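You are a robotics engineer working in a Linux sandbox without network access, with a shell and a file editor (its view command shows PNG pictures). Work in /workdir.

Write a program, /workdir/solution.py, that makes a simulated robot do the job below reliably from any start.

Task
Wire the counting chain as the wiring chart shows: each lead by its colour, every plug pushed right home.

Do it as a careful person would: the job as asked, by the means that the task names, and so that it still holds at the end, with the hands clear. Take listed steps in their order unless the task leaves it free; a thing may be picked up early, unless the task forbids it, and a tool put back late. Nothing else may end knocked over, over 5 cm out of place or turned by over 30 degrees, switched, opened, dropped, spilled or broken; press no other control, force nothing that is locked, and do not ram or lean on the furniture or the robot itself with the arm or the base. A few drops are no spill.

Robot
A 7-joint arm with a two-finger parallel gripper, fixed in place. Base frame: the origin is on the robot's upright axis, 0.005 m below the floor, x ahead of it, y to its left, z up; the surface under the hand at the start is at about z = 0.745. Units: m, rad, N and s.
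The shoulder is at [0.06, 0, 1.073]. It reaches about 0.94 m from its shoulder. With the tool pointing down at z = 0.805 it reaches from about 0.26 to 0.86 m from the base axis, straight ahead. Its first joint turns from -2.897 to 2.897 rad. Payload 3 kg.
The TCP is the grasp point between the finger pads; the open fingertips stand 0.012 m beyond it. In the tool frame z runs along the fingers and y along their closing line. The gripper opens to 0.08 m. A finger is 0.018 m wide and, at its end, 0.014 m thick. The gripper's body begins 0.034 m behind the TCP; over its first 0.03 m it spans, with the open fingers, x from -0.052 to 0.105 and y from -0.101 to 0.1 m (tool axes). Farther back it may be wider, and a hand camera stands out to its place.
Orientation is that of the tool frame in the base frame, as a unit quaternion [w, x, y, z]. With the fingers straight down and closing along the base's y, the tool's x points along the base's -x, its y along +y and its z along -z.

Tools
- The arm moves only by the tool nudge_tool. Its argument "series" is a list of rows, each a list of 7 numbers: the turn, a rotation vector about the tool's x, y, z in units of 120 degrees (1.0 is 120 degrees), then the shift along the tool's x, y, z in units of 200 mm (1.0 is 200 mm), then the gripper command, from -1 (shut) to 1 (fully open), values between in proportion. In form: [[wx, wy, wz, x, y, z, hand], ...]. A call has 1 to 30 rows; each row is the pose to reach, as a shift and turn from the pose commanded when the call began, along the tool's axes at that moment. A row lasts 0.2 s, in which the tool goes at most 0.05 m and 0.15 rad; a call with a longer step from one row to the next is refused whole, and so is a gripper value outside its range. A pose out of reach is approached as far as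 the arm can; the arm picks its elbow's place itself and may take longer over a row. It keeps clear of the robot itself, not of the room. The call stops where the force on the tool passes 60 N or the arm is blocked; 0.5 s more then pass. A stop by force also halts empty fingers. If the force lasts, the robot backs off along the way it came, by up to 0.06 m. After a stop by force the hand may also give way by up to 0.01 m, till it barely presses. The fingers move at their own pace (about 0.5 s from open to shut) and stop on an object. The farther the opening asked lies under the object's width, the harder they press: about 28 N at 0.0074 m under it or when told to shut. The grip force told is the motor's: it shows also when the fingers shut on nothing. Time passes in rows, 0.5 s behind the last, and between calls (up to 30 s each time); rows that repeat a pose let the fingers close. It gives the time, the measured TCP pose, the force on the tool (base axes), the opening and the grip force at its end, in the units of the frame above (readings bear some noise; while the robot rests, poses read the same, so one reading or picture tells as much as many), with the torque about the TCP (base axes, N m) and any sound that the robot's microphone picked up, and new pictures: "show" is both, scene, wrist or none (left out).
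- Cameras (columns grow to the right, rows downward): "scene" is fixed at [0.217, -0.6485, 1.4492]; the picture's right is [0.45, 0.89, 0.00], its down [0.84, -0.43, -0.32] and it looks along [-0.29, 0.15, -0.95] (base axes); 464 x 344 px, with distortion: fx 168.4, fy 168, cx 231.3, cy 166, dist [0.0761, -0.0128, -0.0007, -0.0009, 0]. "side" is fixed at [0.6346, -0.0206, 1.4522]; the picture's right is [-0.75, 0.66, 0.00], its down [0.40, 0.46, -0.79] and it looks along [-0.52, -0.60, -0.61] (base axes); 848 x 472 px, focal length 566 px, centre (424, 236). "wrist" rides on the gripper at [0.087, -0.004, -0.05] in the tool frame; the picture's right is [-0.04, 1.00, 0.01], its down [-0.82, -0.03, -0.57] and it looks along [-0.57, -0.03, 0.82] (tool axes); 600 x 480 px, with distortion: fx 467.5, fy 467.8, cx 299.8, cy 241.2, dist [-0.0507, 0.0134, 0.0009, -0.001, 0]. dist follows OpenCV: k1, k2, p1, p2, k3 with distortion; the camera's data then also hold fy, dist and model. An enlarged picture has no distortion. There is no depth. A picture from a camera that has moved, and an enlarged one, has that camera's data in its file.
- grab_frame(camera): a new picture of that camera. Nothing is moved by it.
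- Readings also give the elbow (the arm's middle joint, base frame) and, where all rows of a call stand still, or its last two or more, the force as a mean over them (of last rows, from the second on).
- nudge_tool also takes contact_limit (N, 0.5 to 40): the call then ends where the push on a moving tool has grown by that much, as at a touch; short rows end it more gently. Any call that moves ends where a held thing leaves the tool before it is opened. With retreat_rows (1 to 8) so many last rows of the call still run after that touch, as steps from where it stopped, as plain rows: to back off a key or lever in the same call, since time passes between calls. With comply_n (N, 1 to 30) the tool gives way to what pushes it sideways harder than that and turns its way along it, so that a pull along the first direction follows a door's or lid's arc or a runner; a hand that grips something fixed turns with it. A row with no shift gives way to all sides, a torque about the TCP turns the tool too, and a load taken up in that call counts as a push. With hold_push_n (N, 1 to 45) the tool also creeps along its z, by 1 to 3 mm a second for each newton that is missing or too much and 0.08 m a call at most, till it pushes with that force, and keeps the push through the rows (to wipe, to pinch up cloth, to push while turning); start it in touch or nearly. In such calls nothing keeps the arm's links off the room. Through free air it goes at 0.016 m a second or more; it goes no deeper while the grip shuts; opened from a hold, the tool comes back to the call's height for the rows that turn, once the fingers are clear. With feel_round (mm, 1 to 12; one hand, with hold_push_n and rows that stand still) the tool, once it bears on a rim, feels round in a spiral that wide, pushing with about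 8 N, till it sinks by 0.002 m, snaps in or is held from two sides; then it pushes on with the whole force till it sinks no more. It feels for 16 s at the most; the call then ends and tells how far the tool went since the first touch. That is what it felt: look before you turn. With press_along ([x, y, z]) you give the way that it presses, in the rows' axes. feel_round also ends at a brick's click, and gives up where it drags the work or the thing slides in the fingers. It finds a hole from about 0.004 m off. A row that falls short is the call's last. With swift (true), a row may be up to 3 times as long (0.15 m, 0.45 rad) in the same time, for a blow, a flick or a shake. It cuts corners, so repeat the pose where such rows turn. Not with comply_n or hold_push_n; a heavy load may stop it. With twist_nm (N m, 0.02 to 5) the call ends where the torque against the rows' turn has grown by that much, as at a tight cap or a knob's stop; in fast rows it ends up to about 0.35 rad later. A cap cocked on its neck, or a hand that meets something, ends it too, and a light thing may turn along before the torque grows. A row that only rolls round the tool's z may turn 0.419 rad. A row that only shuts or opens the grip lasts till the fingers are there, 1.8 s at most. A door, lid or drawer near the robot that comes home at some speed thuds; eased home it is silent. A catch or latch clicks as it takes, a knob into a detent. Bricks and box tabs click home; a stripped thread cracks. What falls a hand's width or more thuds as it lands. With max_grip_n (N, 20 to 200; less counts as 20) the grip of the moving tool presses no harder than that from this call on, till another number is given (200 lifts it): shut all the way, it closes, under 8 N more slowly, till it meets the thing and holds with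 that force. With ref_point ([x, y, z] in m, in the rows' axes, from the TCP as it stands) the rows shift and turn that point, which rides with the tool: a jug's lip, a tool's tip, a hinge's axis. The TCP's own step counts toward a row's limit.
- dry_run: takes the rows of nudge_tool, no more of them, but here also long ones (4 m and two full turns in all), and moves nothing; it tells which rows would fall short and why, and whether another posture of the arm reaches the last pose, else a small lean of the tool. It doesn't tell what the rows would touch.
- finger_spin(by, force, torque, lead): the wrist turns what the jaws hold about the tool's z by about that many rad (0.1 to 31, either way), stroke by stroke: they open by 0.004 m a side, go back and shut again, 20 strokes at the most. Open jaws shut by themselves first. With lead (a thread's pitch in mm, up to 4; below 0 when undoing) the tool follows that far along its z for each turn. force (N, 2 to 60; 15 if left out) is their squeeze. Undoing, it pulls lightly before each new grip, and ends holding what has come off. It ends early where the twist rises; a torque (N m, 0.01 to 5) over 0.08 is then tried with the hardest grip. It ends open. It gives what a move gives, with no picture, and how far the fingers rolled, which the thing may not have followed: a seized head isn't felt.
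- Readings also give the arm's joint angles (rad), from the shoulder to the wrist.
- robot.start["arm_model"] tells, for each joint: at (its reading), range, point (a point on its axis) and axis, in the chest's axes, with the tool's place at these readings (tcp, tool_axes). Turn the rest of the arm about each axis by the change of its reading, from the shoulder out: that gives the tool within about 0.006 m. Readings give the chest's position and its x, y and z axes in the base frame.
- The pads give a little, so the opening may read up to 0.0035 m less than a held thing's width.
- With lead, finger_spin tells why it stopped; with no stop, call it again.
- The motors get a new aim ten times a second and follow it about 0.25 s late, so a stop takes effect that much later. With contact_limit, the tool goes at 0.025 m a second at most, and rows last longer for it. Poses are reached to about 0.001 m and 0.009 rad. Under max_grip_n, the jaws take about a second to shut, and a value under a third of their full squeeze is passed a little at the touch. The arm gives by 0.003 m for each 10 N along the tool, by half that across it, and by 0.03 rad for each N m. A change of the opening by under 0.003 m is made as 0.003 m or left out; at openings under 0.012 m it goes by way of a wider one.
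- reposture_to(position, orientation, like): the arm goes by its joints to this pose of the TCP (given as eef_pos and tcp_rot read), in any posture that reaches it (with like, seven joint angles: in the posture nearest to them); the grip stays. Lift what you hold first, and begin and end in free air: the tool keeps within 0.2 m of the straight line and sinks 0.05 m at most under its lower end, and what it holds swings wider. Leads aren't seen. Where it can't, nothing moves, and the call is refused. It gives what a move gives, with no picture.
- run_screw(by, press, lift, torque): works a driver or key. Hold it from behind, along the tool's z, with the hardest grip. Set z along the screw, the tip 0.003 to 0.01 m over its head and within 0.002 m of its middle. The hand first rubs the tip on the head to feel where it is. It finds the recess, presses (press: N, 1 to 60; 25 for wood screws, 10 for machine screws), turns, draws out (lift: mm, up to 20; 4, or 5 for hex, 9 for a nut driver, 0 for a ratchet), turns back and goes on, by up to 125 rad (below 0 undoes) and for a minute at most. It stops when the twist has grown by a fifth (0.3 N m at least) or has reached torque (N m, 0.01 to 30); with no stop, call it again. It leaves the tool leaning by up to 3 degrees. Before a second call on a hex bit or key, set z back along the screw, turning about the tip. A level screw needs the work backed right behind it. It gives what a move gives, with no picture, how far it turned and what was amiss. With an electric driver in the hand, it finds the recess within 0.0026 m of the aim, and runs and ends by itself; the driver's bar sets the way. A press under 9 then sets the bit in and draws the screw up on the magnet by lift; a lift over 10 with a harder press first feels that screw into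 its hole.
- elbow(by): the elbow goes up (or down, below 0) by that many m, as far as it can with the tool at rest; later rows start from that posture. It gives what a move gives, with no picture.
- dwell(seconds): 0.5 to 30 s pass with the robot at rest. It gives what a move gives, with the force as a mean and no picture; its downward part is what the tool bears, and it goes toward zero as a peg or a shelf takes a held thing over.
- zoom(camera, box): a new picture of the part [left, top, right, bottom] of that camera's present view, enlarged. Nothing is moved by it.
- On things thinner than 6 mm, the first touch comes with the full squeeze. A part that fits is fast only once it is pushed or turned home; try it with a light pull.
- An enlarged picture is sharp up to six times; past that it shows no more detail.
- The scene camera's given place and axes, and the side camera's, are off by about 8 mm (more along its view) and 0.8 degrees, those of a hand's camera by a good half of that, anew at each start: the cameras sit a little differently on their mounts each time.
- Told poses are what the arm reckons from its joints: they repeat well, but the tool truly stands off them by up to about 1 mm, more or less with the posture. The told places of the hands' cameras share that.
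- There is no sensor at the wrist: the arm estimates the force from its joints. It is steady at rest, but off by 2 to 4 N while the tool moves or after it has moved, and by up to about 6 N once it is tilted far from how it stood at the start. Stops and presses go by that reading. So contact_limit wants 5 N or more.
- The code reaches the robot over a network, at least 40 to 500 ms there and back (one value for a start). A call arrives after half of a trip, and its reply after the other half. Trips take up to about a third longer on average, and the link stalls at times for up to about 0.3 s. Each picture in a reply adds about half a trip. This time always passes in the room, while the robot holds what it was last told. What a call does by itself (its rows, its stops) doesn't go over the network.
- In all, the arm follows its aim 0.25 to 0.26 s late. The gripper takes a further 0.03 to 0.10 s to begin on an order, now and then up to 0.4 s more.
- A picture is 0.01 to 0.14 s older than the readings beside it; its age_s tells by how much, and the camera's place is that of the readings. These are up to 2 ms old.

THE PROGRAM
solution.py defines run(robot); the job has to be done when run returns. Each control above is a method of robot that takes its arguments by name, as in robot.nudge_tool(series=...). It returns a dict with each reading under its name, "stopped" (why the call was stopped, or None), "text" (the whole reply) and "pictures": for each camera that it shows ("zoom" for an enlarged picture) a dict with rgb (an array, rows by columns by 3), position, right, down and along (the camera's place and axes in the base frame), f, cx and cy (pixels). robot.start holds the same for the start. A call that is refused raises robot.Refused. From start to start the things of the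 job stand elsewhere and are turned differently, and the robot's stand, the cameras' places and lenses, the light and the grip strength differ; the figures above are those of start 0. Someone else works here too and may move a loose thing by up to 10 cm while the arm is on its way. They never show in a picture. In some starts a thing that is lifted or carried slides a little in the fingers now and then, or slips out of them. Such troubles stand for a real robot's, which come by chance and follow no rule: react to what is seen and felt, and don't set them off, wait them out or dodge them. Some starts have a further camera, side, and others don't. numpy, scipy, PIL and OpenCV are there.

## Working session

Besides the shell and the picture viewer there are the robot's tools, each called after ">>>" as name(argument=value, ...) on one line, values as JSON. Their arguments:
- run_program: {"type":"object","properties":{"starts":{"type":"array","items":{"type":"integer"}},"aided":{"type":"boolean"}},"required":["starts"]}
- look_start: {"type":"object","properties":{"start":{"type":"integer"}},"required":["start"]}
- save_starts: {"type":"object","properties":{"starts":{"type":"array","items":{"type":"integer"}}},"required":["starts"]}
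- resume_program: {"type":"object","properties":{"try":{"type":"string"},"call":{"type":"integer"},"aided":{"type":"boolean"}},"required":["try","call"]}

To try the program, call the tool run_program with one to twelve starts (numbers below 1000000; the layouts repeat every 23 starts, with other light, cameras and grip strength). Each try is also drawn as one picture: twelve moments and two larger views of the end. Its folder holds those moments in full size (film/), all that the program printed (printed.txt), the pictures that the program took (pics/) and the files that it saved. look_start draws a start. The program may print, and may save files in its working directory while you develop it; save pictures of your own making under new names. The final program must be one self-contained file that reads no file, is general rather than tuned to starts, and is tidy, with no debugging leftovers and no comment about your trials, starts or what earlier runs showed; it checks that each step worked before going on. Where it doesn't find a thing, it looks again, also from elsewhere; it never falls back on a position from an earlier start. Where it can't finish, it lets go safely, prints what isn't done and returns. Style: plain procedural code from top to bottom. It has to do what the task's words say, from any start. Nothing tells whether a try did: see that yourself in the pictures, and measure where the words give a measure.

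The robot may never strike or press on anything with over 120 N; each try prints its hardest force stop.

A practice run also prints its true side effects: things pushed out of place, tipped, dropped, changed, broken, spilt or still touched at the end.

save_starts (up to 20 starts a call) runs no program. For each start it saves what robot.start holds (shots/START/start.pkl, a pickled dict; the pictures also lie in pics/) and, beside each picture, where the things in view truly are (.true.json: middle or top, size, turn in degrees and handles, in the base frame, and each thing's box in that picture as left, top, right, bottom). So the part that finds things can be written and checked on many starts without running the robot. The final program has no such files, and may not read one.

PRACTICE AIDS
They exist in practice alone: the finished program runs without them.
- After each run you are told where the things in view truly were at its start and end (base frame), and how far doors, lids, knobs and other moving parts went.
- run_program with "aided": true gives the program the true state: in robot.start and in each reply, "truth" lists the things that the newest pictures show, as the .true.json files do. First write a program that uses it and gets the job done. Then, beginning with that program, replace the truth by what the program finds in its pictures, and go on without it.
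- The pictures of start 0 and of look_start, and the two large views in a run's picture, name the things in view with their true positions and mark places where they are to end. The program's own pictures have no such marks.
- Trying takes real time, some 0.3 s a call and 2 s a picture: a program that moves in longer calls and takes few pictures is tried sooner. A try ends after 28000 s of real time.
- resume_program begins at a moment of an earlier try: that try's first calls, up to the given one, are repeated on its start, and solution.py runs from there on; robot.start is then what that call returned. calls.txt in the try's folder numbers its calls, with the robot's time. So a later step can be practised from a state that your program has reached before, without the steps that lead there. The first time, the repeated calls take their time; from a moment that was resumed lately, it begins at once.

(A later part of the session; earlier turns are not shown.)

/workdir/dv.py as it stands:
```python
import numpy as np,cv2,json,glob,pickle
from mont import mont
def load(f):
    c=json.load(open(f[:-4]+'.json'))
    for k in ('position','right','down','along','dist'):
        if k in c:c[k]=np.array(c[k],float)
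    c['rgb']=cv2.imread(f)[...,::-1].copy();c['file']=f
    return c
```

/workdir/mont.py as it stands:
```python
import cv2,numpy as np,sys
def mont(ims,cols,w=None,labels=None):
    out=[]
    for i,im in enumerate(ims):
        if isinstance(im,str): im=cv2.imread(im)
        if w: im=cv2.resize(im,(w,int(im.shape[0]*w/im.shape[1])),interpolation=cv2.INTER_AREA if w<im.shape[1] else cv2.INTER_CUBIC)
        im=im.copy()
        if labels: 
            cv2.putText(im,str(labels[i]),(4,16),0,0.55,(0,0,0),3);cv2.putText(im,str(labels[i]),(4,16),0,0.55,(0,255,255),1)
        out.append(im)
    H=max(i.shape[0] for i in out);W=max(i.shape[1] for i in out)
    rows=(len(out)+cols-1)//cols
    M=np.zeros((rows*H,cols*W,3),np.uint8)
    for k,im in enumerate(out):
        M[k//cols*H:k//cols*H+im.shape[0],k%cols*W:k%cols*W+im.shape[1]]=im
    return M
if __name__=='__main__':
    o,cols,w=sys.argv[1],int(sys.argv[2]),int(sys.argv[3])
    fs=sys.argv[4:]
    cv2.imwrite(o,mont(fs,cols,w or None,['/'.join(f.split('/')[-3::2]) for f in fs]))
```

View /workdir/v/a.jpg

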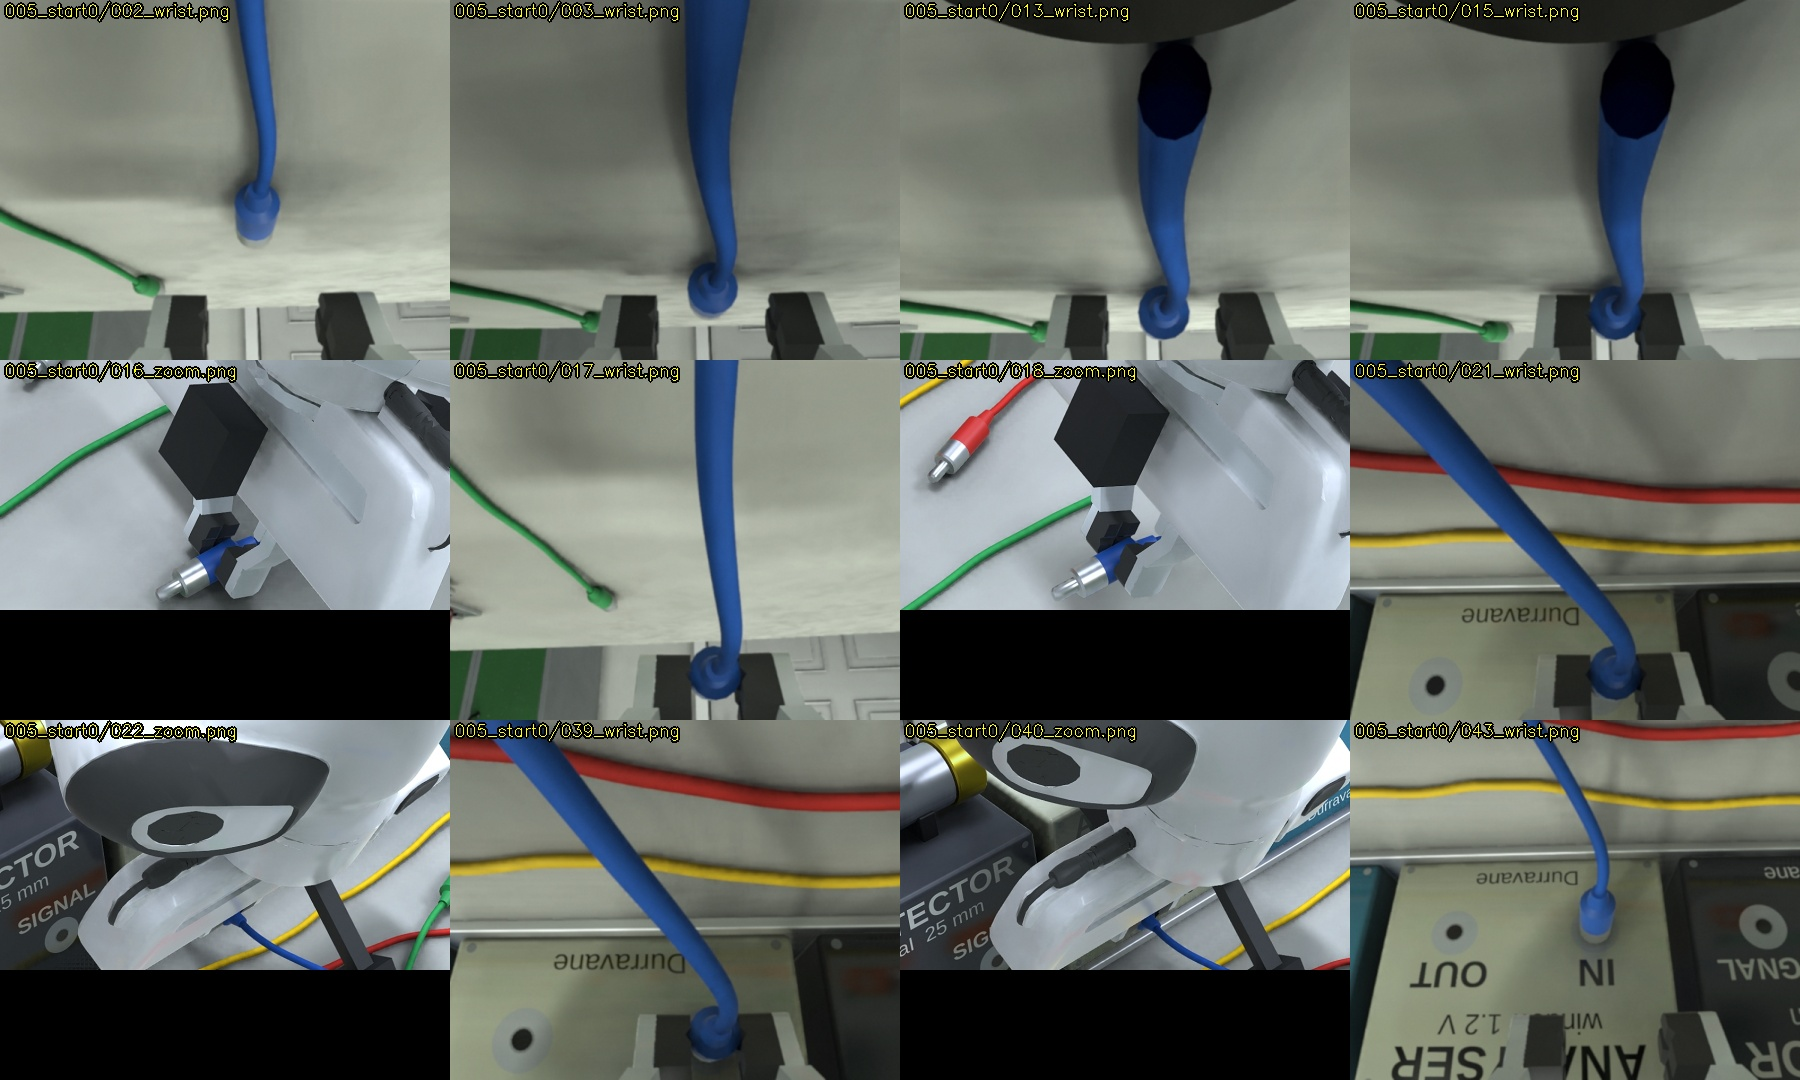

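```bash
cd /workdir; mkdir -p src; cat > src/10_arm.py <<'E'
# ---------------------------------------------------------------- arm

def unit(angle):
    return np.array([np.cos(angle), np.sin(angle), 0.0])


def wrap(angle):
    return (angle + np.pi) % (2 * np.pi) - np.pi


def tool_axes(heading, tilt):
    """Tool frame with the camera facing `heading` and the fingers leaning that way by `tilt`."""
    z = unit(heading) * np.sin(tilt) - UP * np.cos(tilt)
    x = -unit(heading) * np.cos(tilt) - UP * np.sin(tilt)
    return np.column_stack([x, np.cross(z, x), z])


def turn_matrix(vector):
    return cv2.Rodrigues(np.asarray(vector, float))[0]


def turn_vector(matrix):
    return Rotation.from_matrix(matrix).as_rotvec()


def forward(joints):
    """TCP position, tool axes and Jacobian at these joint angles."""
    model = S["model"]
    turn, shift = S["chest_axes"], S["chest"]
    axes, points = np.empty((7, 3)), np.empty((7, 3))
    for i in range(7):
        axes[i] = turn @ model["axis"][i]
        points[i] = turn @ model["point"][i] + shift
        turn = turn @ turn_matrix(model["axis"][i] * (joints[i] - model["at"][i]))
        shift = points[i] - turn @ model["point"][i]
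    tcp = turn @ model["tcp"] + shift
    return tcp, turn @ model["tool_axes"].T, np.vstack([np.cross(axes, tcp - points).T, axes.T])


def solve_joints(position, axes, seed, liked, weights):
    """Joint angles for a pose, near `liked` and clear of the limits; None if it is out of reach."""
    low, high = S["model"]["range"].T
    soft_low, soft_high = low + JOINT_MARGIN, high - JOINT_MARGIN
    scale = np.array([300.0] * 3 + [100.0] * 3)
    joints = np.clip(seed, soft_low, soft_high)
    for _ in range(80):
        tcp, now, jacobian = forward(joints)
        error = np.r_[position - tcp, turn_vector(axes @ now.T)]
        excess = np.clip(joints, soft_low, soft_high) - joints
        barrier = 100.0 * (excess != 0)
        jacobian = jacobian * scale[:, None]
        step = np.linalg.solve(jacobian.T @ jacobian + np.diag(weights + barrier + 0.3),
                               jacobian.T @ (error * scale) + weights * (liked - joints) + barrier * excess)
        size = np.abs(step).max()
        if size < 1e-3:
            break
        joints = joints + step * min(1.0, 0.3 / size)
    reached = np.linalg.norm(error[:3]) < 0.002 and np.linalg.norm(error[3:]) < 0.01
    inside = np.all(joints > low + 0.04) and np.all(joints < high - 0.04)
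    return joints if reached and inside else None


def bearing(position):
    offset = position - S["shoulder"]
    return np.arctan2(offset[1], offset[0])


def posture(position, axes):
    """An easy, elbow-up posture for a pose, or None."""
    azimuth = bearing(position)
    heading = np.arctan2(-axes[0, 1], axes[1, 1])
    middle = S["model"]["range"][6].mean()
    liked = np.array([azimuth, 0.4, 0.0, 2.0, 0.0, 0.6, middle + wrap(azimuth - heading - middle)])
    joints = solve_joints(position, axes, liked, liked, np.array([0.5, 0, 1.0, 0, 0.4, 0, 0]))
    if joints is None or abs(joints[2]) > 1.3 or abs(joints[4]) > 1.7:
        return None
    return joints

E
cat > t_ik.py <<'E'
import numpy as np,cv2,pickle,time
from scipy.spatial.transform import Rotation
S={};UP=np.array([0,0,1.]);JOINT_MARGIN=0.15
exec(open('src/10_arm.py').read())
s=pickle.load(open('shots/0/start.pkl','rb'))
S['model']={k:np.array(v,float) for k,v in s['arm_model'].items()};S['chest']=np.array(s['chest position']);S['chest_axes']=np.array(s['chest axes']).T
S['shoulder']=S['chest']+S['model']['point'][0]
print(forward([-1.511, 0.618, 0.497, 2.244, 1.232, 0.173, -2.238])[:2],tool_axes(np.radians(-6),np.radians(30)))
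t=time.time();n=0
for tilt,z in((30,.76),(0,.76),(-25,.9),(-25,1.1)):
  print('tilt',tilt,z);print('    ',' '.join('%4d'%d for d in range(-180,180,15)))
  for r in (.35,.45,.55,.65,.72,.78,.84,.9):
    row=[]
    for d in range(-180,180,15):
        q=posture(np.array([.06+r,0,z]),tool_axes(np.radians(d),np.radians(tilt)));n+=1
        row.append('   .' if q is None else '%4.1f'%q[2])
    print('%.2f'%r,' '.join(row))
print((time.time()-t)/n)
E
python3 t_ik.py
```

```text
(array([ 0.339002  , -0.45440996,  0.76031678]), array([[-0.86199421,  0.10131   ,  0.49669222],
       [ 0.08704846,  0.99485418, -0.05184964],
       [-0.49938906, -0.00145819, -0.86637679]])) [[-8.61281226e-01  1.04528463e-01  4.97260948e-01]
 [ 9.05243046e-02  9.94521895e-01 -5.22642316e-02]
 [-5.00000000e-01 -6.93889390e-18 -8.66025404e-01]]
tilt 30 0.76
     -180 -165 -150 -135 -120 -105  -90  -75  -60  -45  -30  -15    0   15   30   45   60   75   90  105  120  135  150  165
0.35  0.0 -0.0 -0.0 -0.0 -1.0 -0.9 -0.9 -0.9 -0.2 -0.6    .    .    .    .    .    .    .  0.0  0.1  0.1  0.0  0.0  0.0  0.0
0.45  0.0 -0.0 -0.0 -0.0 -0.9 -0.8 -0.8 -0.8 -0.8 -0.2 -0.5    .    .    .  0.5    .  0.1  0.1  0.1  0.1  0.1  0.0  0.0  0.0
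0.55  0.0 -0.0 -0.0  0.1 -0.9 -0.8 -0.7 -0.6 -0.6 -0.7 -0.4 -0.1  0.0  0.1  0.4  0.7  0.2  0.2  0.1  0.1  0.1  0.0  0.0  0.0
0.65  0.0 -0.0 -0.0  0.4 -0.9 -0.7 -0.5 -0.3 -0.3 -0.4 -0.5 -0.2  0.0  0.3  0.5  0.4  0.3  0.2  0.1  0.1  0.1  0.1  0.0  0.0
0.72    .    .    .    . -1.1 -0.6 -0.3 -0.2 -0.2 -0.3 -0.4 -0.2  0.0  0.2  0.4  0.3  0.2  0.2  0.1  0.1  0.1    .    .    .
0.78    .    .    .    .    .    . -0.1 -0.2 -0.2 -0.2 -0.2 -0.2  0.0  0.2  0.2  0.2  0.2  0.2  0.1    .    .    .    .    .
0.84    .    .    .    .    .    .    .    .    . -0.2 -0.2 -0.1  0.0  0.1  0.2  0.2    .    .    .    .    .    .    .    .
0.90    .    .    .    .    .    .    .    .    .    .    .    .    .    .    .    .    .    .    .    .    .    .    .    .
tilt 0 0.76
     -180 -165 -150 -135 -120 -105  -90  -75  -60  -45  -30  -15    0   15   30   45   60   75   90  105  120  135  150  165
0.35  0.0  0.0  0.0  0.1 -0.0  0.0  0.0  0.0  0.0  0.0  0.0  0.0  0.0  0.0  0.0  0.0  0.0  0.0  0.0  0.0  0.0  0.0  0.0  0.0
0.45  0.0  0.0  0.1  0.3 -0.1  0.0  0.0  0.0  0.0  0.0  0.0  0.0  0.0  0.0  0.0  0.0  0.0  0.0  0.0  0.0  0.0  0.0  0.0  0.0
0.55  0.0  0.0  0.2  0.4 -0.2  0.0  0.0  0.0  0.0  0.0  0.0  0.0  0.0  0.0  0.0  0.0  0.0  0.0  0.0  0.0  0.0  0.0  0.0  0.0
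0.65  0.0  0.0  0.2  0.6 -0.2  0.0  0.0  0.0  0.0  0.0  0.0  0.0  0.0  0.0  0.0  0.0  0.0  0.0  0.0  0.0  0.0  0.0  0.0  0.0
0.72  0.0  0.0  0.3  0.7 -0.3  0.0  0.0  0.0  0.0  0.0  0.0  0.0  0.0  0.0  0.0  0.0  0.0  0.0  0.0  0.0  0.0  0.0  0.0  0.0
0.78  0.0  0.0  0.4  1.0 -0.4  0.0  0.0  0.0  0.0  0.0  0.0  0.0  0.0  0.0  0.0  0.0  0.0  0.0  0.0  0.0  0.0  0.0  0.0  0.0
0.84    .    .    .    .    .    .    .    .    .    .    .    .    .    .    .    .    .    .    .    .    .    .    .    .
0.90    .    .    .    .    .    .    .    .    .    .    .    .    .    .    .    .    .    .    .    .    .    .    .    .
tilt -25 0.9
     -180 -165 -150 -135 -120 -105  -90  -75  -60  -45  -30  -15    0   15   30   45   60   75   90  105  120  135  150  165
0.35    . -0.9    .    . -0.0 -0.1 -0.1 -0.1 -0.1 -0.0 -0.0 -0.0  0.0  0.0  0.0  0.0  0.1  0.1  0.1  0.1  0.0 -0.1 -0.1 -0.1
0.45 -0.0  1.3    .    . -0.0 -0.0 -0.0 -0.0 -0.0 -0.0 -0.0 -0.0  0.0  0.0  0.0  0.0  0.0  0.0  0.0  0.0  0.0 -0.0 -0.0 -0.1
0.55  0.0  0.6  1.0  1.2  0.1  0.0  0.0  0.0  0.0  0.0  0.0  0.0  0.0 -0.0 -0.0 -0.0 -0.0 -0.0 -0.0 -0.0 -0.1 -0.1 -0.1 -0.2
0.65  0.0  0.3  0.7  1.1  0.1  0.1  0.1  0.0  0.0  0.0  0.0  0.0  0.0 -0.0 -0.0 -0.0 -0.0 -0.0 -0.1 -0.1 -0.1 -0.1 -0.1 -0.1
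0.72  0.0  0.2  0.7  1.1  0.1  0.1  0.1  0.1  0.1  0.0  0.0    .    .    . -0.0 -0.0 -0.1 -0.1 -0.1 -0.1 -0.1 -0.1 -0.1 -0.1
0.78  0.0  0.2  0.7  1.3  0.1  0.1  0.1  0.1    .    .    .    .    .    .    .    .    . -0.1 -0.1 -0.1 -0.1 -0.1 -0.1 -0.1
0.84  0.0  0.1  0.7    .  0.1    .    .    .    .    .    .    .    .    .    .    .    .    .    .    . -0.1 -0.1 -0.1 -0.1
0.90    .    .    .    .    .    .    .    .    .    .    .    .    .    .    .    .    .    .    .    .    .    .    .    .
tilt -25 1.1
     -180 -165 -150 -135 -120 -105  -90  -75  -60  -45  -30  -15    0   15   30   45   60   75   90  105  120  135  150  165
0.35  0.0 -0.1 -0.5 -0.8 -0.1 -0.1 -0.1 -0.1 -0.1 -0.1 -0.0 -0.0  0.0  0.0  0.0  0.1  0.1  0.1  0.1  0.1  0.1  0.1  0.1  0.0
0.45  0.0 -0.1 -0.7 -1.0 -0.1 -0.1 -0.1 -0.1 -0.1 -0.0 -0.0 -0.0  0.0  0.0  0.0  0.0  0.1  0.1  0.1  0.1  0.1  0.1  0.1  0.0
0.55  0.0 -0.3 -1.1    . -0.0 -0.0 -0.0 -0.0 -0.0 -0.0 -0.0 -0.0  0.0  0.0  0.0  0.0  0.0  0.0  0.0  0.0  0.0  0.0  0.0  0.0
0.65  0.0  0.2    .    .  0.0  0.0  0.0  0.0  0.0  0.0  0.0  0.0  0.0 -0.0 -0.0 -0.0 -0.0 -0.0 -0.0 -0.0 -0.0 -0.0 -0.0 -0.0
0.72  0.0  0.1  1.0    .  0.0  0.0  0.0  0.1  0.1    .    .    .    .    .    .    .    . -0.1 -0.0 -0.0 -0.0 -0.0 -0.0 -0.0
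0.78  0.0  0.0  0.8    .  0.1  0.1    .    .    .    .    .    .    .    .    .    .    .    .    . -0.1 -0.1 -0.1 -0.0 -0.0
0.84  0.0  0.0  0.9    .    .    .    .    .    .    .    .    .    .    .    .    .    .    .    .    .    .    . -0.1 -0.0
0.90    .    .    .    .    .    .    .    .    .    .    .    .    .    .    .    .    .    .    .    .    .    .    .    .
0.00611577865978082
```

```bash
cd /workdir; cat > src/00_head.py <<'E'
import cv2
import numpy as np
from scipy import ndimage
from scipy.optimize import least_squares
from scipy.spatial.transform import Rotation

UP = np.array([0.0, 0.0, 1.0])
TABLE_GUESS = 0.745
JOINT_MARGIN = 0.15

# The rack of instruments. Its frame: u along the row, v out of the fronts, w up from the table.
BOXES = [(-0.329, -0.221), (-0.212, -0.078), (-0.067, 0.067), (0.078, 0.212), (0.221, 0.329)]
BOX_TOP = 0.113
SOCKET_U = np.array([-0.275, -0.178, -0.112, -0.033, 0.033, 0.112, 0.178, 0.275])
SOCKET_HEIGHT = 0.044

S = {}  # what is known about the robot and the bench


E
cat > src/30_cam.py <<'E'
# ---------------------------------------------------------------- cameras

def camera_frame(picture, mount=None):
    """Place and axes of a picture's camera; the wrist camera's are corrected for its mount."""
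    axes = np.column_stack([picture["right"], picture["down"], picture["along"]])
    place = np.asarray(picture["position"], float)
    if not picture.get("on_hand"):
        return place, axes
    mount = S["mount"] if mount is None else mount
    return place + axes @ mount[:3], axes @ turn_matrix(mount[3:])


def project(picture, points, mount=None):
    """Pixels of base-frame points; those far out of view come out as (-1e4, -1e4)."""
    place, axes = camera_frame(picture, mount)
    local = (points - place) @ axes
    depth = np.maximum(local[..., 2], 1e-4)
    x, y = local[..., 0] / depth, local[..., 1] / depth
    r2 = x * x + y * y
    k1, k2, p1, p2, k3 = picture.get("dist", np.zeros(5))
    radial = 1 + r2 * (k1 + r2 * (k2 + r2 * k3))
    column = picture["cx"] + picture["f"] * (x * radial + 2 * p1 * x * y + p2 * (r2 + 2 * x * x))
    row = picture["cy"] + picture.get("fy", picture["f"]) * (y * radial + p1 * (r2 + 2 * y * y) + 2 * p2 * x * y)
    pixels = np.stack([column, row], -1)
    pixels[r2 > 2 * (picture["cx"] ** 2 + picture["cy"] ** 2) / picture["f"] ** 2] = -1e4
    return pixels


def in_view(picture, pixels, border=0):
    height, width = picture["rgb"].shape[:2]
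    return np.all((pixels >= border) & (pixels <= np.array([width, height]) - 1 - border), axis=-1)


def sample(image, pixels):
    """Bilinear samples of an image at a 2-D array of pixels; zero outside it."""
    pixels = pixels.astype(np.float32)
    return cv2.remap(image, pixels[..., 0], pixels[..., 1], cv2.INTER_LINEAR)


def balanced(rgb):
    """The picture scaled so that its commonest near-grey colour, the table's, reads (1, 1, 1)."""
    image = rgb.astype(np.float32) + 1
    few = image[::4, ::4].reshape(-1, 3)
    grey = few[(few.min(1) > 0.55 * few.max(1)) & (few.max(1) > 50)]
    return image / np.median(grey if len(grey) > 200 else few, axis=0)


def on_bench(u, v, w, rack=None):
    """Base-frame points from rack coordinates."""
    x, y, z, facing = S["rack"] if rack is None else rack
    u, v, w = (np.asarray(a, float)[..., None] for a in (u, v, w))
    return np.array([x, y, z]) + u * unit(facing - np.pi / 2) - v * unit(facing) + w * UP


def to_bench(points):
    offset, facing = points - S["rack"][:3], S["rack"][3]
    return np.stack([offset @ unit(facing - np.pi / 2), -offset @ unit(facing), offset[..., 2]], -1)


E
cat > src/40_rack.py <<'E'
# ---------------------------------------------------------------- finding the rack

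def ramp(value, low, high):
    return np.clip((value - low) / (high - low), 0, 1)


def case_colours(picture):
    """How much each pixel looks like each instrument's case: red, black, cream, blue, green."""
    image = cv2.GaussianBlur(balanced(picture["rgb"]), (0, 0), 1.0)
    red, green, blue = np.moveaxis(image, -1, 0)
    top = image.max(-1) + 0.08
    spread = np.ptp(image, axis=-1) / top
    return [ramp((red - np.maximum(green, blue)) / top, 0.1, 0.3),
            ramp(top, 0.85, 0.6) * ramp(spread, 0.35, 0.2),
            ramp(top, 0.7, 1.0) * ramp(spread, 0.45, 0.3) * (0.5 + 0.5 * ramp((green - blue) / top, 0.02, 0.08)),
            ramp((blue - red) / top, 0.12, 0.35),
            ramp((green - blue) / top, 0.03, 0.12) * ramp((green - red) / top, -0.02, 0.08)]


def guess_rack(pictures):
    """The rack pose, to a centimetre or two, that best explains the case colours in the pictures."""
    maps = [case_colours(picture) for picture in pictures]

    def scores(poses):
        ahead = np.stack([np.cos(poses[:, 2]), np.sin(poses[:, 2]), np.zeros(len(poses))], -1)
        along = np.cross(ahead, UP)
        origin = np.column_stack([poses[:, :2], np.full(len(poses), TABLE_GUESS)])
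        total = np.zeros(len(poses))
        for box, (left, right) in enumerate(BOXES):
            spots = np.array([(u, v, w) for u in (left + 0.018, right - 0.018)
                              for v, w in ((0, 0.02), (0, 0.075), (0.015, BOX_TOP), (0.1, BOX_TOP))])
            points = (origin[:, None] + spots[:, :1] * along[:, None] + spots[:, 1:2] * ahead[:, None]
                      + spots[:, 2:] * UP)
            match, seen = np.zeros(len(poses)), np.full(len(poses), 2.0)
            for picture, colours in zip(pictures, maps):
                pixels = project(picture, points)
                visible = in_view(picture, pixels)
                index = np.rint(pixels * visible[..., None]).astype(int)
                match += (colours[box][index[..., 1], index[..., 0]] * visible).sum(1)
                seen += visible.sum(1)
            total += np.log(0.1 + match / seen)
        return np.exp(total / len(BOXES)) - 0.1

    azimuth, radius, skew = np.meshgrid(bearing(S["home"]) + np.arange(-1.4, 1.41, 0.04),
                                        np.arange(0.5, 0.95, 0.035), np.arange(-0.7, 0.71, 0.1))
    poses = np.column_stack([(S["shoulder"][0] + radius * np.cos(azimuth)).ravel(),
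                             (S["shoulder"][1] + radius * np.sin(azimuth)).ravel(), (azimuth + skew).ravel()])
    near = np.stack(np.meshgrid(*[np.linspace(-1, 1, 7)] * 3), -1).reshape(-1, 3) * [0.02, 0.02, 0.06]
    poses = (poses[np.argsort(-scores(poses))[:12], None] + near).reshape(-1, 3)
    score = scores(poses)
    x, y, facing = poses[np.argmax(score)]
    return np.array([x, y, TABLE_GUESS, facing]), score.max()


E
cat > lib.py <<'E'
import glob,pickle,json,sys,time
from dv import load,mont
for _f in sorted(glob.glob('/workdir/src/[0-8]*.py')): exec(compile(open(_f).read(),_f,'exec'))
def setup(s):
    S['model']={k:np.array(v,float) for k,v in s['arm_model'].items()};S['chest']=np.array(s['chest position']);S['chest_axes']=np.array(s['chest axes']).T
    S['shoulder']=S['chest']+S['model']['point'][0];S['home']=np.array(s['eef_pos']);S['mount']=np.zeros(6)
E
cat > t_rack.py <<'E'
from lib import *
ims=[];lab=[]
for i in sorted(int(x.split('/')[1]) for x in glob.glob('shots/*')):
    s=pickle.load(open(f'shots/{i}/start.pkl','rb'));setup(s);P=s['pictures']
    t=time.time()
    a,sa=guess_rack([P['side']]);b,sb=guess_rack([P['scene'],P['wrist']]);c,sc=guess_rack([P['scene']])
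    S['rack']=a;print(i,to_bench(S['shoulder'])[:2].round(2),'%.2f %.2f %.2f'%(sa,sb,sc),(b-a)[[0,1,3]].round(3),(c-a)[[0,1,3]].round(3),'%.1f'%(time.time()-t))
E
python3 t_rack.py
```

```text
0 [0.1  0.72] 0.76 0.67 0.68 [ 0.    -0.013  0.04 ] [-0.007 -0.02   0.02 ] 0.4
1 [0.12 0.76] 0.72 0.72 0.71 [-0.026 -0.009  0.   ] [-0.033 -0.018 -0.02 ] 0.4
2 [0.08 0.73] 0.72 0.48 0.48 [ 0.    -0.007  0.   ] [ 0.    -0.007  0.   ] 0.4
3 [0.19 0.7 ] 0.71 0.75 0.76 [0.001 0.023 0.02 ] [-0.005  0.029  0.02 ] 0.4
4 [0.2  0.69] 0.75 0.77 0.73 [ 0.006  0.005 -0.02 ] [ 0.009 -0.    -0.04 ] 0.4
5 [0.19 0.73] 0.77 0.69 0.70 [-0.02   0.007  0.04 ] [-0.027  0.02   0.04 ] 0.4
6 [0.21 0.71] 0.73 0.65 0.70 [0.    0.009 0.06 ] [0.007 0.009 0.04 ] 0.4
7 [0.19 0.74] 0.70 0.57 0.66 [-0.037 -0.072 -0.   ] [-0.044 -0.072 -0.   ] 0.4
8 [0.15 0.72] 0.76 0.48 0.39 [-0.027  0.     0.02 ] [-0.02  -0.007 -0.02 ] 0.4
9 [0.21 0.71] 0.63 0.68 0.64 [-0.022  0.004  0.02 ] [-0.022  0.004  0.02 ] 0.4
10 [0.18 0.67] 0.66 0.74 0.72 [ 0.001 -0.004 -0.   ] [ 0.001 -0.004 -0.   ] 0.4
11 [0.12 0.78] 0.76 0.72 0.75 [-0.021 -0.004  0.   ] [-0.021 -0.011 -0.02 ] 0.4
12 [0.12 0.72] 0.73 0.75 0.69 [0.   0.02 0.02] [-0.006  0.036  0.02 ] 0.4
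13 [0.22 0.67] 0.76 0.73 0.72 [0.011 0.    0.   ] [ 0.018  0.    -0.02 ] 0.4
14 [0.2  0.68] 0.75 0.70 0.71 [ 0.018  0.007 -0.04 ] [ 0.018  0.014 -0.02 ] 0.4
15 [0.2  0.68] 0.68 0.63 0.67 [-0.005 -0.014 -0.   ] [-0.013  0.007  0.   ] 0.4
16 [0.09 0.73] 0.76 0.55 0.54 [ 0.023 -0.017  0.02 ] [ 0.019 -0.02   0.   ] 0.4
17 [0.11 0.73] 0.72 0.61 0.61 [-0.009 -0.007  0.02 ] [-0.009 -0.007  0.02 ] 0.4
18 [0.13 0.71] 0.80 0.55 0.55 [-0.015  0.015 -0.02 ] [-0.015  0.015 -0.02 ] 0.4
19 [0.18 0.73] 0.73 0.67 0.62 [0.   0.02 0.02] [0.007 0.02  0.02 ] 0.4
20 [0.16 0.73] 0.73 0.63 0.62 [ 0.007 -0.013  0.02 ] [-0.007  0.007  0.   ] 0.4
21 [0.11 0.72] 0.79 0.75 0.74 [ 0.012 -0.001  0.   ] [ 0.012 -0.001  0.   ] 0.4
22 [0.19 0.66] 0.63 0.67 0.67 [0.001 0.015 0.   ] [-0.006  0.013 -0.02 ] 0.4
23 [0.08 0.74] 0.65 0.64 0.63 [-0.023  0.008  0.   ] [-0.029  0.001  0.   ] 0.4
24 [0.08 0.76] 0.76 0.64 0.66 [ 0.007  0.013 -0.02 ] [ 0.007  0.013 -0.02 ] 0.4
25 [0.09 0.72] 0.71 0.38 0.38 [ 0.    -0.027  0.02 ] [ 0.    -0.027  0.02 ] 0.4
46 [0.07 0.73] 0.76 0.61 0.58 [0.029 0.012 0.   ] [0.013 0.013 0.   ] 0.4
47 [0.1  0.75] 0.77 0.77 0.73 [ 0.013 -0.007  0.   ] [ 0.02  -0.007  0.   ] 0.4
```

```bash
cd /workdir; python3 - <<'E'
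s=open('src/10_arm.py').read()
s=s[:s.index('def posture(')]+'''def posture(position, axes):
    """An easy, elbow-up posture for a pose, or None."""
    azimuth = bearing(position)
    heading = np.arctan2(-axes[0, 1], axes[1, 1])
    middle = S["model"]["range"][6].mean()
    liked = np.array([azimuth, 0.4, 0.0, 2.0, 0.0, 0.6, middle + wrap(azimuth - heading - middle)])
    for swivel in (0.0, 0.8, -0.8):
        seed = liked + swivel * np.array([-1, 0, 1, 0, 0, 0, 0])
        joints = solve_joints(position, axes, seed, liked, np.array([0.5, 0, 1.0, 0, 0.6, 0, 0]))
        if joints is not None and abs(joints[2]) < 1.3 and abs(joints[4]) < 1.8:
            return joints
    return None


'''
open('src/10_arm.py','w').write(s)
E
cat > src/20_move.py <<'E'
def take(reply):
    """Keep the readings of a reply."""
    w, x, y, z = reply["tcp_rot"]
    S["tcp"] = np.array(reply["eef_pos"], float)
    S["axes"] = Rotation.from_quat([x, y, z, w]).as_matrix()
    S["joints"] = np.array(reply["joint angles"], float)
    S["force"] = np.array(reply.get("mean force", reply["force"]), float)
    S["width"] = reply["grip_width"]
    return reply


def line(position, axes=None, opening=None, step=0.04, hold=0, **options):
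    """Move the TCP straight to a pose; `hold` more rows stay there."""
    start, start_axes = S["aim"]
    axes = start_axes if axes is None else axes
    S["opening"] = S["opening"] if opening is None else opening
    shift, turn = start_axes.T @ (position - start), turn_vector(start_axes.T @ axes)
    count = int(max(np.linalg.norm(shift) / step, np.linalg.norm(turn) / 0.14)) + 1
    if count + hold > 30:
        reply = line((start + position) / 2, start_axes @ turn_matrix(turn / 2), step=step, **options)
        return reply if reply["stopped"] else line(position, axes, step=step, hold=hold, **options)
    whole = np.r_[turn / np.radians(120), shift / 0.2]
    rows = [(whole * min(1.0, (i + 1) / count)).tolist() + [float(S["opening"] / 0.04 - 1)]
            for i in range(count + hold)]
    reply = take(S["robot"].nudge_tool(series=rows, **options))
    S["aim"] = (S["tcp"], S["axes"]) if reply["stopped"] else (position, axes)
    return reply


def joint_path(start, end, joints_a, joints_b, slack, depth=0):
    """Postures after joints_a up to joints_b that keep the TCP within `slack` of a straight line."""
    middle, between = (start + end) / 2, (joints_a + joints_b) / 2
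    tcp, axes, _ = forward(between)
    lean = sum(np.arcsin(-forward(joints)[1][2, 0]) for joints in (joints_a, joints_b)) / 2
    level = tool_axes(np.arctan2(-axes[0, 1], axes[1, 1]), lean)
    stray = np.linalg.norm(tcp - middle) + 0.1 * np.linalg.norm(turn_vector(level @ axes.T))
    if depth < 3 and stray > slack:
        joints = solve_joints(middle, level, between, between, np.ones(7))
        if joints is not None:
            return (joint_path(start, middle, joints_a, joints, slack, depth + 1)
                    + joint_path(middle, end, joints, joints_b, slack, depth + 1))
    return [joints_b]


def travel(position, axes, slack=0.03):
    """Go through free air to a pose and arrive in an easy posture. False if that can't be done."""
    goal = posture(position, axes)
    if goal is None:
        return False
    for joints in joint_path(S["tcp"], position, S["joints"], goal, slack):
        place, turned = (position, axes) if joints is goal else forward(joints)[:2]
        x, y, z, w = Rotation.from_matrix(turned).as_quat().tolist()
        try:
            reply = take(S["robot"].reposture_to(position=place.tolist(), orientation=[w, x, y, z],
                                                 like=joints.tolist()))
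            S["aim"] = (S["tcp"], S["axes"]) if reply["stopped"] else (place, turned)
        except S["robot"].Refused:
            reply = line(place, turned)
        if reply["stopped"]:
            return False
    return np.linalg.norm(S["tcp"] - position) < 0.01


E
cat >> src/30_cam.py <<'E'
def look():
    picture = S["robot"].grab_frame(camera="wrist")["pictures"]["wrist"]
    return dict(picture, on_hand=True)


def view_pose(target, heading, tilt, distance):
    """The tool pose that puts `target` in the middle of the wrist picture at that distance."""
    axes = tool_axes(heading, tilt)
    return target - axes @ (S["lens"] + distance * S["sight"]), axes


E
cat >> src/40_rack.py <<'E'
def find_rings(picture, rack):
    """Pixels of the socket rings that a picture shows on the instruments' fronts."""
    pitch = 0.0005
    u, w = np.meshgrid(np.arange(-0.42, 0.42, pitch), np.arange(-0.03, 0.12, pitch))
    pixels = project(picture, on_bench(u, 0, w, rack))
    front = cv2.GaussianBlur(sample(picture["rgb"].mean(-1).astype(np.float32), pixels), (0, 0), 1.0)
    radius = np.hypot(*np.mgrid[-18:19, -18:19]) * pitch
    disc = (radius < 0.009).astype(np.float32)
    disc /= disc.sum()
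    ring = cv2.GaussianBlur((radius > 0.0037).astype(np.float32), (0, 0), 1.6)
    ring -= (ring * disc).sum()
    ring /= np.sqrt((ring ** 2 * disc).sum())
    variance = cv2.filter2D(front ** 2, -1, disc) - cv2.filter2D(front, -1, disc) ** 2
    match = cv2.filter2D(front, -1, ring * disc) / np.sqrt(np.maximum(variance, 0) + 4)
    peaks = (match > 0.85) & (match == ndimage.maximum_filter(match, 21)) & in_view(picture, pixels, 15)
    rings = []
    for row, column in np.argwhere(peaks[1:-1, 1:-1]) + 1:
        across, upward = match[row, column - 1:column + 2], match[row - 1:row + 2, column]
        du, dw = (0.5 * pitch * (m[0] - m[2]) / (m[0] - 2 * m[1] + m[2] - 1e-9) for m in (across, upward))
        rings.append(on_bench(u[row, column] + du, 0, w[row, column] + dw, rack))
    return np.array(rings).reshape(-1, 3)


def fit_rack(pictures, rack):
    """Fit the rack pose and the wrist camera's mount to the sockets seen. True if they agree."""
    sights = []
    for picture in pictures:
        place = camera_frame(picture)[0]
        rings = find_rings(picture, rack)
        for ring, pixel in zip(rings, project(picture, rings)):
            level = place + (ring - place) * (rack[2] + SOCKET_HEIGHT - place[2]) / (ring[2] - place[2])
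            sights.append((picture, pixel, level))
    if len(sights) < 10:
        return False
    levels = np.array([level for _, _, level in sights])

    def gaps(pose):
        return np.linalg.norm(levels[:, None] - on_bench(SOCKET_U, 0, SOCKET_HEIGHT, pose), axis=-1)

    trials = [np.r_[on_bench(u, v, 0, rack), rack[3] + turn] for u in np.arange(-0.12, 0.121, 0.008)
              for v in np.arange(-0.08, 0.081, 0.008) for turn in np.arange(-0.12, 0.121, 0.03)]
    rack = min(trials, key=lambda pose: np.minimum(gaps(pose).min(1), 0.03).sum())
    pairs = [(picture, pixel, gap.argmin()) for (picture, pixel, _), gap in zip(sights, gaps(rack))
             if gap.min() < 0.03]

    def misses(values):
        sockets = on_bench(SOCKET_U, 0, SOCKET_HEIGHT, values[:4])
        errors = [project(picture, sockets, values[4:])[socket] - pixel for picture, pixel, socket in pairs]
        return np.concatenate(errors + [values[4:7] / 0.004, values[7:] / 0.008])

    fit = least_squares(misses, np.r_[rack, S["mount"]], loss="soft_l1", f_scale=2.0, x_scale=0.01)
    errors = np.linalg.norm(fit.fun[:-6].reshape(-1, 2), axis=1)
    good = [socket for (_, _, socket), error in zip(pairs, errors) if error < 3]
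    if len(good) < 10 or len(set(good)) < 7:
        return False
    S["rack"], S["mount"] = fit.x[:4], fit.x[4:]
    return True


def survey_rack(pictures):
    """Look the rack over where the pictures suggest it stands. True once its sockets are located."""
    rack, _ = guess_rack(pictures)
    if not travel(*view_pose(on_bench(0, 0.03, 0, rack), rack[3], 0.15, 0.55), slack=0.06):
        return False
    rack, score = guess_rack([look()] * 2 + pictures)
    if score < 0.4:
        return False
    views = []
    for u, turn, tilt, distance in ((0.0, 0.0, 0.0, 0.34), (-0.15, 0.7, 0.2, 0.30), (-0.2, 0.0, 0.45, 0.25),
                                    (0.15, -0.7, 0.2, 0.30), (0.2, 0.0, 0.45, 0.25)):
        if travel(*view_pose(on_bench(u, 0, SOCKET_HEIGHT, rack), rack[3] + turn, tilt, distance)):
            S["robot"].dwell(seconds=0.5)
            views.append(look())
    return fit_rack(views, rack) and fit_rack(views, S["rack"])


def find_rack():
    """Locate the rack from the fixed cameras, or else by sweeping the wrist camera round."""
    if survey_rack(list(S["robot"].start["pictures"].values())):
        return True
    for tilt in (0.2, 0.35):
        sweep = []
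        for azimuth in bearing(S["home"]) + np.array([-0.9, -0.3, 0.3, 0.9]):
            if travel(S["shoulder"] + 0.42 * unit(azimuth) + 0.05 * UP, tool_axes(azimuth, tilt)):
                sweep.append(look())
        if sweep and survey_rack(sweep):
            return True
    return False


E
cat > src/85_begin.py <<'E'
def begin(robot):
    start = take(robot.start)
    wrist = start["pictures"]["wrist"]
    S["robot"] = robot
    S["model"] = {key: np.array(value, float) for key, value in start["arm_model"].items()}
    S["chest"] = np.array(start["chest position"], float)
    S["chest_axes"] = np.array(start["chest axes"], float).T
    S["shoulder"] = S["chest"] + S["chest_axes"] @ S["model"]["point"][0]
    S["home"], S["aim"], S["opening"] = S["tcp"], (S["tcp"], S["axes"]), 0.08
    S["lens"] = S["axes"].T @ (wrist["position"] - S["tcp"])
    S["sight"] = S["axes"].T @ wrist["along"]
    S["mount"] = np.zeros(6)


E
cat > devwrap.py <<'E'


_run=run
def run(robot):
    import pickle,sys,time,traceback
    log=[];out=open('dev.txt','w')
    class W:
        start=robot.start;Refused=robot.Refused
        def __getattr__(self,name):
            def f(**kw):
                fr=sys._getframe(1);st=[]
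                while fr and len(st)<4:
                    st.append(fr.f_code.co_name);fr=fr.f_back
                try:r=getattr(robot,name)(**kw)
                except robot.Refused as e:
                    print(len(log),name,'REFUSED',e,file=out,flush=True);raise
                rr={k:v for k,v in r.items() if k!='pictures'}
                rr['pictures']={k:{a:b for a,b in v.items() if a!='rgb'} for k,v in (r.get('pictures') or {}).items()}
                log.append((name,kw,rr,st))
                ex=[l for l in r['text'].split('\n') if l.split(':')[0] not in ('clock','eef_pos','tcp_rot','force','mean force','torque','grip_width','finger_force','joint angles','elbow','chest position','chest axes',"joints allow a turn about the tool's z of")]
                s='%d %s %s'%(len(log),name[:5],'<'.join(st[:3]))
                if 'eef_pos' in r:
                    p=np.array(r['eef_pos']);F=np.array(r.get('mean force',r['force']))
                    if 'rack' in S:F=to_bench(F+S['rack'][:3]);p=to_bench(p)
                    s+=' t=%.1f p=%s F=%s w=%.1f'%(r['clock'],(p*1000).round(1).tolist(),F.round(1).tolist(),r['grip_width']*1000)
                    if 'like' in kw:s+=' dq=%.2f dp=%.1f'%(abs(np.array(kw['like'])-r['joint angles']).max(),1000*np.linalg.norm(np.array(kw['position'])-r['eef_pos']))
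                print(s,r.get('stopped') or '',' | '.join(ex) if name!='grab_frame' else '',file=out,flush=True)
                return r
            return f
    global dbg
    def dbg(*a):print('   #',*[np.round(x,4).tolist() if isinstance(x,(np.ndarray,float)) else x for x in a],file=out,flush=True)
    t0=time.time()
    try:_run(W())
    finally:
        print('real time %.0f cpu %.0f'%(time.time()-t0,time.process_time()),file=out,flush=True)
        st={k:v for k,v in robot.start.items() if k!='pictures'}
        pickle.dump(dict(log=log,start=st,S={k:v for k,v in S.items() if k!='robot'}),open('log.pkl','wb'))
E
cat > e1.py <<'E'
def run(robot):
    begin(robot)
    if not find_rack():
        print('no rack');return
    print(S['rack'].round(4),S['mount'].round(4))
    for u in (0.2,-0.2):
        ok=travel(*view_pose(on_bench(u,0.19,0),S['rack'][3],-0.38,0.44),slack=0.05)
        look()
E
cat src/[0-8]*.py e1.py devwrap.py > solution.py
```

```text
(no output)
```

>>> run_program(starts=[0,7,11], aided=true)

```text
start 0: the program ran to its end; ended at 33 s after 21 calls; force stops 0; side effects: none; picture: runs/006_start0/film.png
truly, at the start (base frame, m): red lead middle [0.113, -0.612, 0.748]; red plug middle [0.331, -0.614, 0.752], turned 136.0 degrees; red plug middle [-0.106, -0.614, 0.752], turned 100.0 degrees; yellow lead middle [0.219, -0.669, 0.748]; yellow plug middle [0.444, -0.653, 0.752], turned -94.0 degrees; yellow plug middle [-0.005, -0.686, 0.752], turned -115.0 degrees; blue lead middle [0.131, -0.441, 0.748]; blue plug middle [0.355, -0.456, 0.752], turned 71.0 degrees; blue plug middle [-0.094, -0.425, 0.752], turned -99.0 degrees; green lead middle [0.283, -0.564, 0.748]; green plug middle [0.505, -0.544, 0.752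], turned -125.0 degrees; green plug middle [0.074, -0.633, 0.752], turned -157.0 degrees
truly, at the end (base frame, m): red lead middle [0.113, -0.612, 0.748]; red plug middle [0.331, -0.614, 0.752], turned 136.0 degrees; red plug middle [-0.106, -0.614, 0.752], turned 100.0 degrees; yellow lead middle [0.219, -0.669, 0.748]; yellow plug middle [0.444, -0.653, 0.752], turned -94.0 degrees; yellow plug middle [-0.005, -0.686, 0.752], turned -115.0 degrees; blue lead middle [0.131, -0.441, 0.748]; blue plug middle [0.355, -0.456, 0.752], turned 71.0 degrees; blue plug middle [-0.094, -0.425, 0.752], turned -99.0 degrees; green lead middle [0.283, -0.564, 0.748]; green plug middle [0.505, -0.544, 0.752], turned -125.0 degrees; green plug middle [0.074, -0.633, 0.752], turned -157.0 degrees
[ 0.1899 -0.7135  0.7466 -1.5025] [-0.0021 -0.0005 -0.0039 -0.0062 -0.0002 -0.0076]

start 7: the program ran to its end; ended at 29 s after 21 calls; force stops 0; side effects: none; picture: runs/006_start7/film.png
truly, at the start (base frame, m): red lead middle [0.631, 0.107, 0.748]; red plug middle [0.697, 0.302, 0.752], turned -51.0 degrees; red plug middle [0.686, -0.09, 0.752], turned 3.0 degrees; yellow lead middle [0.723, 0.214, 0.748]; yellow plug middle [0.688, 0.436, 0.752], turned 4.0 degrees; yellow plug middle [0.759, -0.008, 0.752], turned -5.0 degrees; blue lead middle [0.479, 0.054, 0.748]; blue plug middle [0.523, 0.264, 0.752], turned -34.0 degrees; blue plug middle [0.549, -0.146, 0.752], turned -161.0 degrees; green lead middle [0.565, 0.251, 0.748]; green plug middle [0.591, 0.475, 0.752], turned -158.0 degrees; green plug middle [0.54, 0.028, 0.752], turned -14.0 degrees
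truly, at the end (base frame, m): red lead middle [0.631, 0.107, 0.748]; red plug middle [0.697, 0.302, 0.752], turned -51.0 degrees; red plug middle [0.686, -0.09, 0.752], turned 3.0 degrees; yellow lead middle [0.723, 0.214, 0.748]; yellow plug middle [0.688, 0.436, 0.752], turned 4.0 degrees; yellow plug middle [0.759, -0.008, 0.752], turned -5.0 degrees; blue lead middle [0.479, 0.054, 0.748]; blue plug middle [0.523, 0.264, 0.752], turned -34.0 degrees; blue plug middle [0.549, -0.146, 0.752], turned -161.0 degrees; green lead middle [0.565, 0.251, 0.748]; green plug middle [0.591, 0.475, 0.752], turned -158.0 degrees; green plug middle [0.54, 0.028, 0.752], turned -14.0 degrees
[0.7646 0.2117 0.7447 0.0746] [-0.0005  0.001   0.0068  0.0045  0.0005  0.0069]

start 11: the program ran to its end; ended at 28 s after 21 calls; force stops 0; side effects: none; picture: runs/006_start11/film.png
truly, at the start (base frame, m): red lead middle [0.728, -0.052, 0.751]; red plug middle [0.769, 0.161, 0.756], turned 125.0 degrees; red plug middle [0.777, -0.239, 0.756], turned -59.0 degrees; yellow lead middle [0.756, 0.031, 0.754]; yellow plug middle [0.787, 0.228, 0.756], turned 16.0 degrees; yellow plug middle [0.651, -0.165, 0.756], turned 151.0 degrees; blue lead middle [0.569, -0.026, 0.751]; blue plug middle [0.65, 0.173, 0.756], turned 133.0 degrees; blue plug middle [0.579, -0.242, 0.756], turned -142.0 degrees; green lead middle [0.729, 0.212, 0.754]; green plug middle [0.707, 0.43, 0.756], turned -155.0 degrees; green plug middle [0.792, 0.006, 0.756], turned 9.0 degrees
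truly, at the end (base frame, m): red lead middle [0.728, -0.052, 0.751]; red plug middle [0.769, 0.161, 0.756], turned 125.0 degrees; red plug middle [0.777, -0.239, 0.756], turned -59.0 degrees; yellow lead middle [0.756, 0.031, 0.754]; yellow plug middle [0.787, 0.228, 0.756], turned 16.0 degrees; yellow plug middle [0.651, -0.165, 0.756], turned 151.0 degrees; blue lead middle [0.569, -0.026, 0.751]; blue plug middle [0.65, 0.173, 0.756], turned 133.0 degrees; blue plug middle [0.579, -0.242, 0.756], turned -142.0 degrees; green lead middle [0.729, 0.212, 0.754]; green plug middle [0.707, 0.43, 0.756], turned -155.0 degrees; green plug middle [0.792, 0.006, 0.756], turned 9.0 degrees
[ 0.8211  0.0759  0.7482 -0.0359] [-0.0016  0.0045 -0.0064 -0.0079 -0.0065  0.0012]
```

```bash
cd /workdir; ls runs runs/*_start7; cat runs/*_start7/dev.txt; tail -qn1 runs/*/dev.txt
```

```text
runs:
003_start0
004_start0
005_start0
006_start0
006_start11
006_start7

runs/006_start7:
calls.txt
dev.txt
film
film.png
log.pkl
pics
printed.txt
solution.py
1 repos travel<survey_rack<find_rack t=2.0 p=[461.9, 198.8, 1109.0] F=[0.2, 0.0, 0.8] w=80.0 dq=0.02 dp=0.4  
2 grab_ look<survey_rack<find_rack  
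3 repos travel<survey_rack<find_rack t=4.9 p=[669.5, 212.0, 1018.6] F=[0.0, -0.2, 0.4] w=80.0 dq=0.03 dp=0.8  
4 dwell survey_rack<find_rack<run t=6.1 p=[669.2, 212.2, 1019.0] F=[-0.0, -0.2, 0.4] w=80.0  
5 grab_ look<survey_rack<find_rack  
6 repos travel<survey_rack<find_rack t=8.2 p=[674.1, 284.4, 966.0] F=[0.9, 1.2, 0.8] w=80.0 dq=0.01 dp=0.4  
7 dwell survey_rack<find_rack<run t=9.4 p=[674.1, 284.1, 966.2] F=[0.7, 1.2, 0.9] w=80.0  
8 grab_ look<survey_rack<find_rack  
9 repos travel<survey_rack<find_rack t=12.4 p=[640.6, 408.9, 906.0] F=[0.2, -1.3, 0.9] w=80.0 dq=0.01 dp=0.2  
10 dwell survey_rack<find_rack<run t=13.6 p=[640.5, 408.9, 905.8] F=[0.1, -1.3, 0.8] w=80.0  
11 grab_ look<survey_rack<find_rack  
12 repos travel<survey_rack<find_rack t=15.7 p=[690.8, 139.6, 965.5] F=[-1.0, -0.9, -0.2] w=80.0 dq=0.01 dp=0.3  
13 dwell survey_rack<find_rack<run t=16.9 p=[690.7, 139.8, 965.6] F=[-1.7, 0.2, 0.1] w=80.0  
14 grab_ look<survey_rack<find_rack  
15 repos travel<survey_rack<find_rack t=19.6 p=[675.3, 9.7, 906.2] F=[-0.1, -0.5, 1.0] w=80.0 dq=0.05 dp=0.6  
16 dwell survey_rack<find_rack<run t=20.8 p=[675.4, 10.0, 906.2] F=[-0.6, -1.1, 1.2] w=80.0  
17 grab_ look<survey_rack<find_rack  
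18 repos travel<run<run t=25.8 p=[193.9, 225.4, 350.6] F=[0.1, -0.4, -0.1] w=80.0 dq=0.03 dp=0.7  
19 grab_ look<run<run  
20 repos travel<run<run t=28.8 p=[-205.1, 224.4, 350.2] F=[0.1, 0.7, 1.1] w=80.0 dq=0.01 dp=1.4  
21 grab_ look<run<run  
real time 24 cpu 3
real time 26 cpu 3
real time 23 cpu 3
real time 24 cpu 3
```

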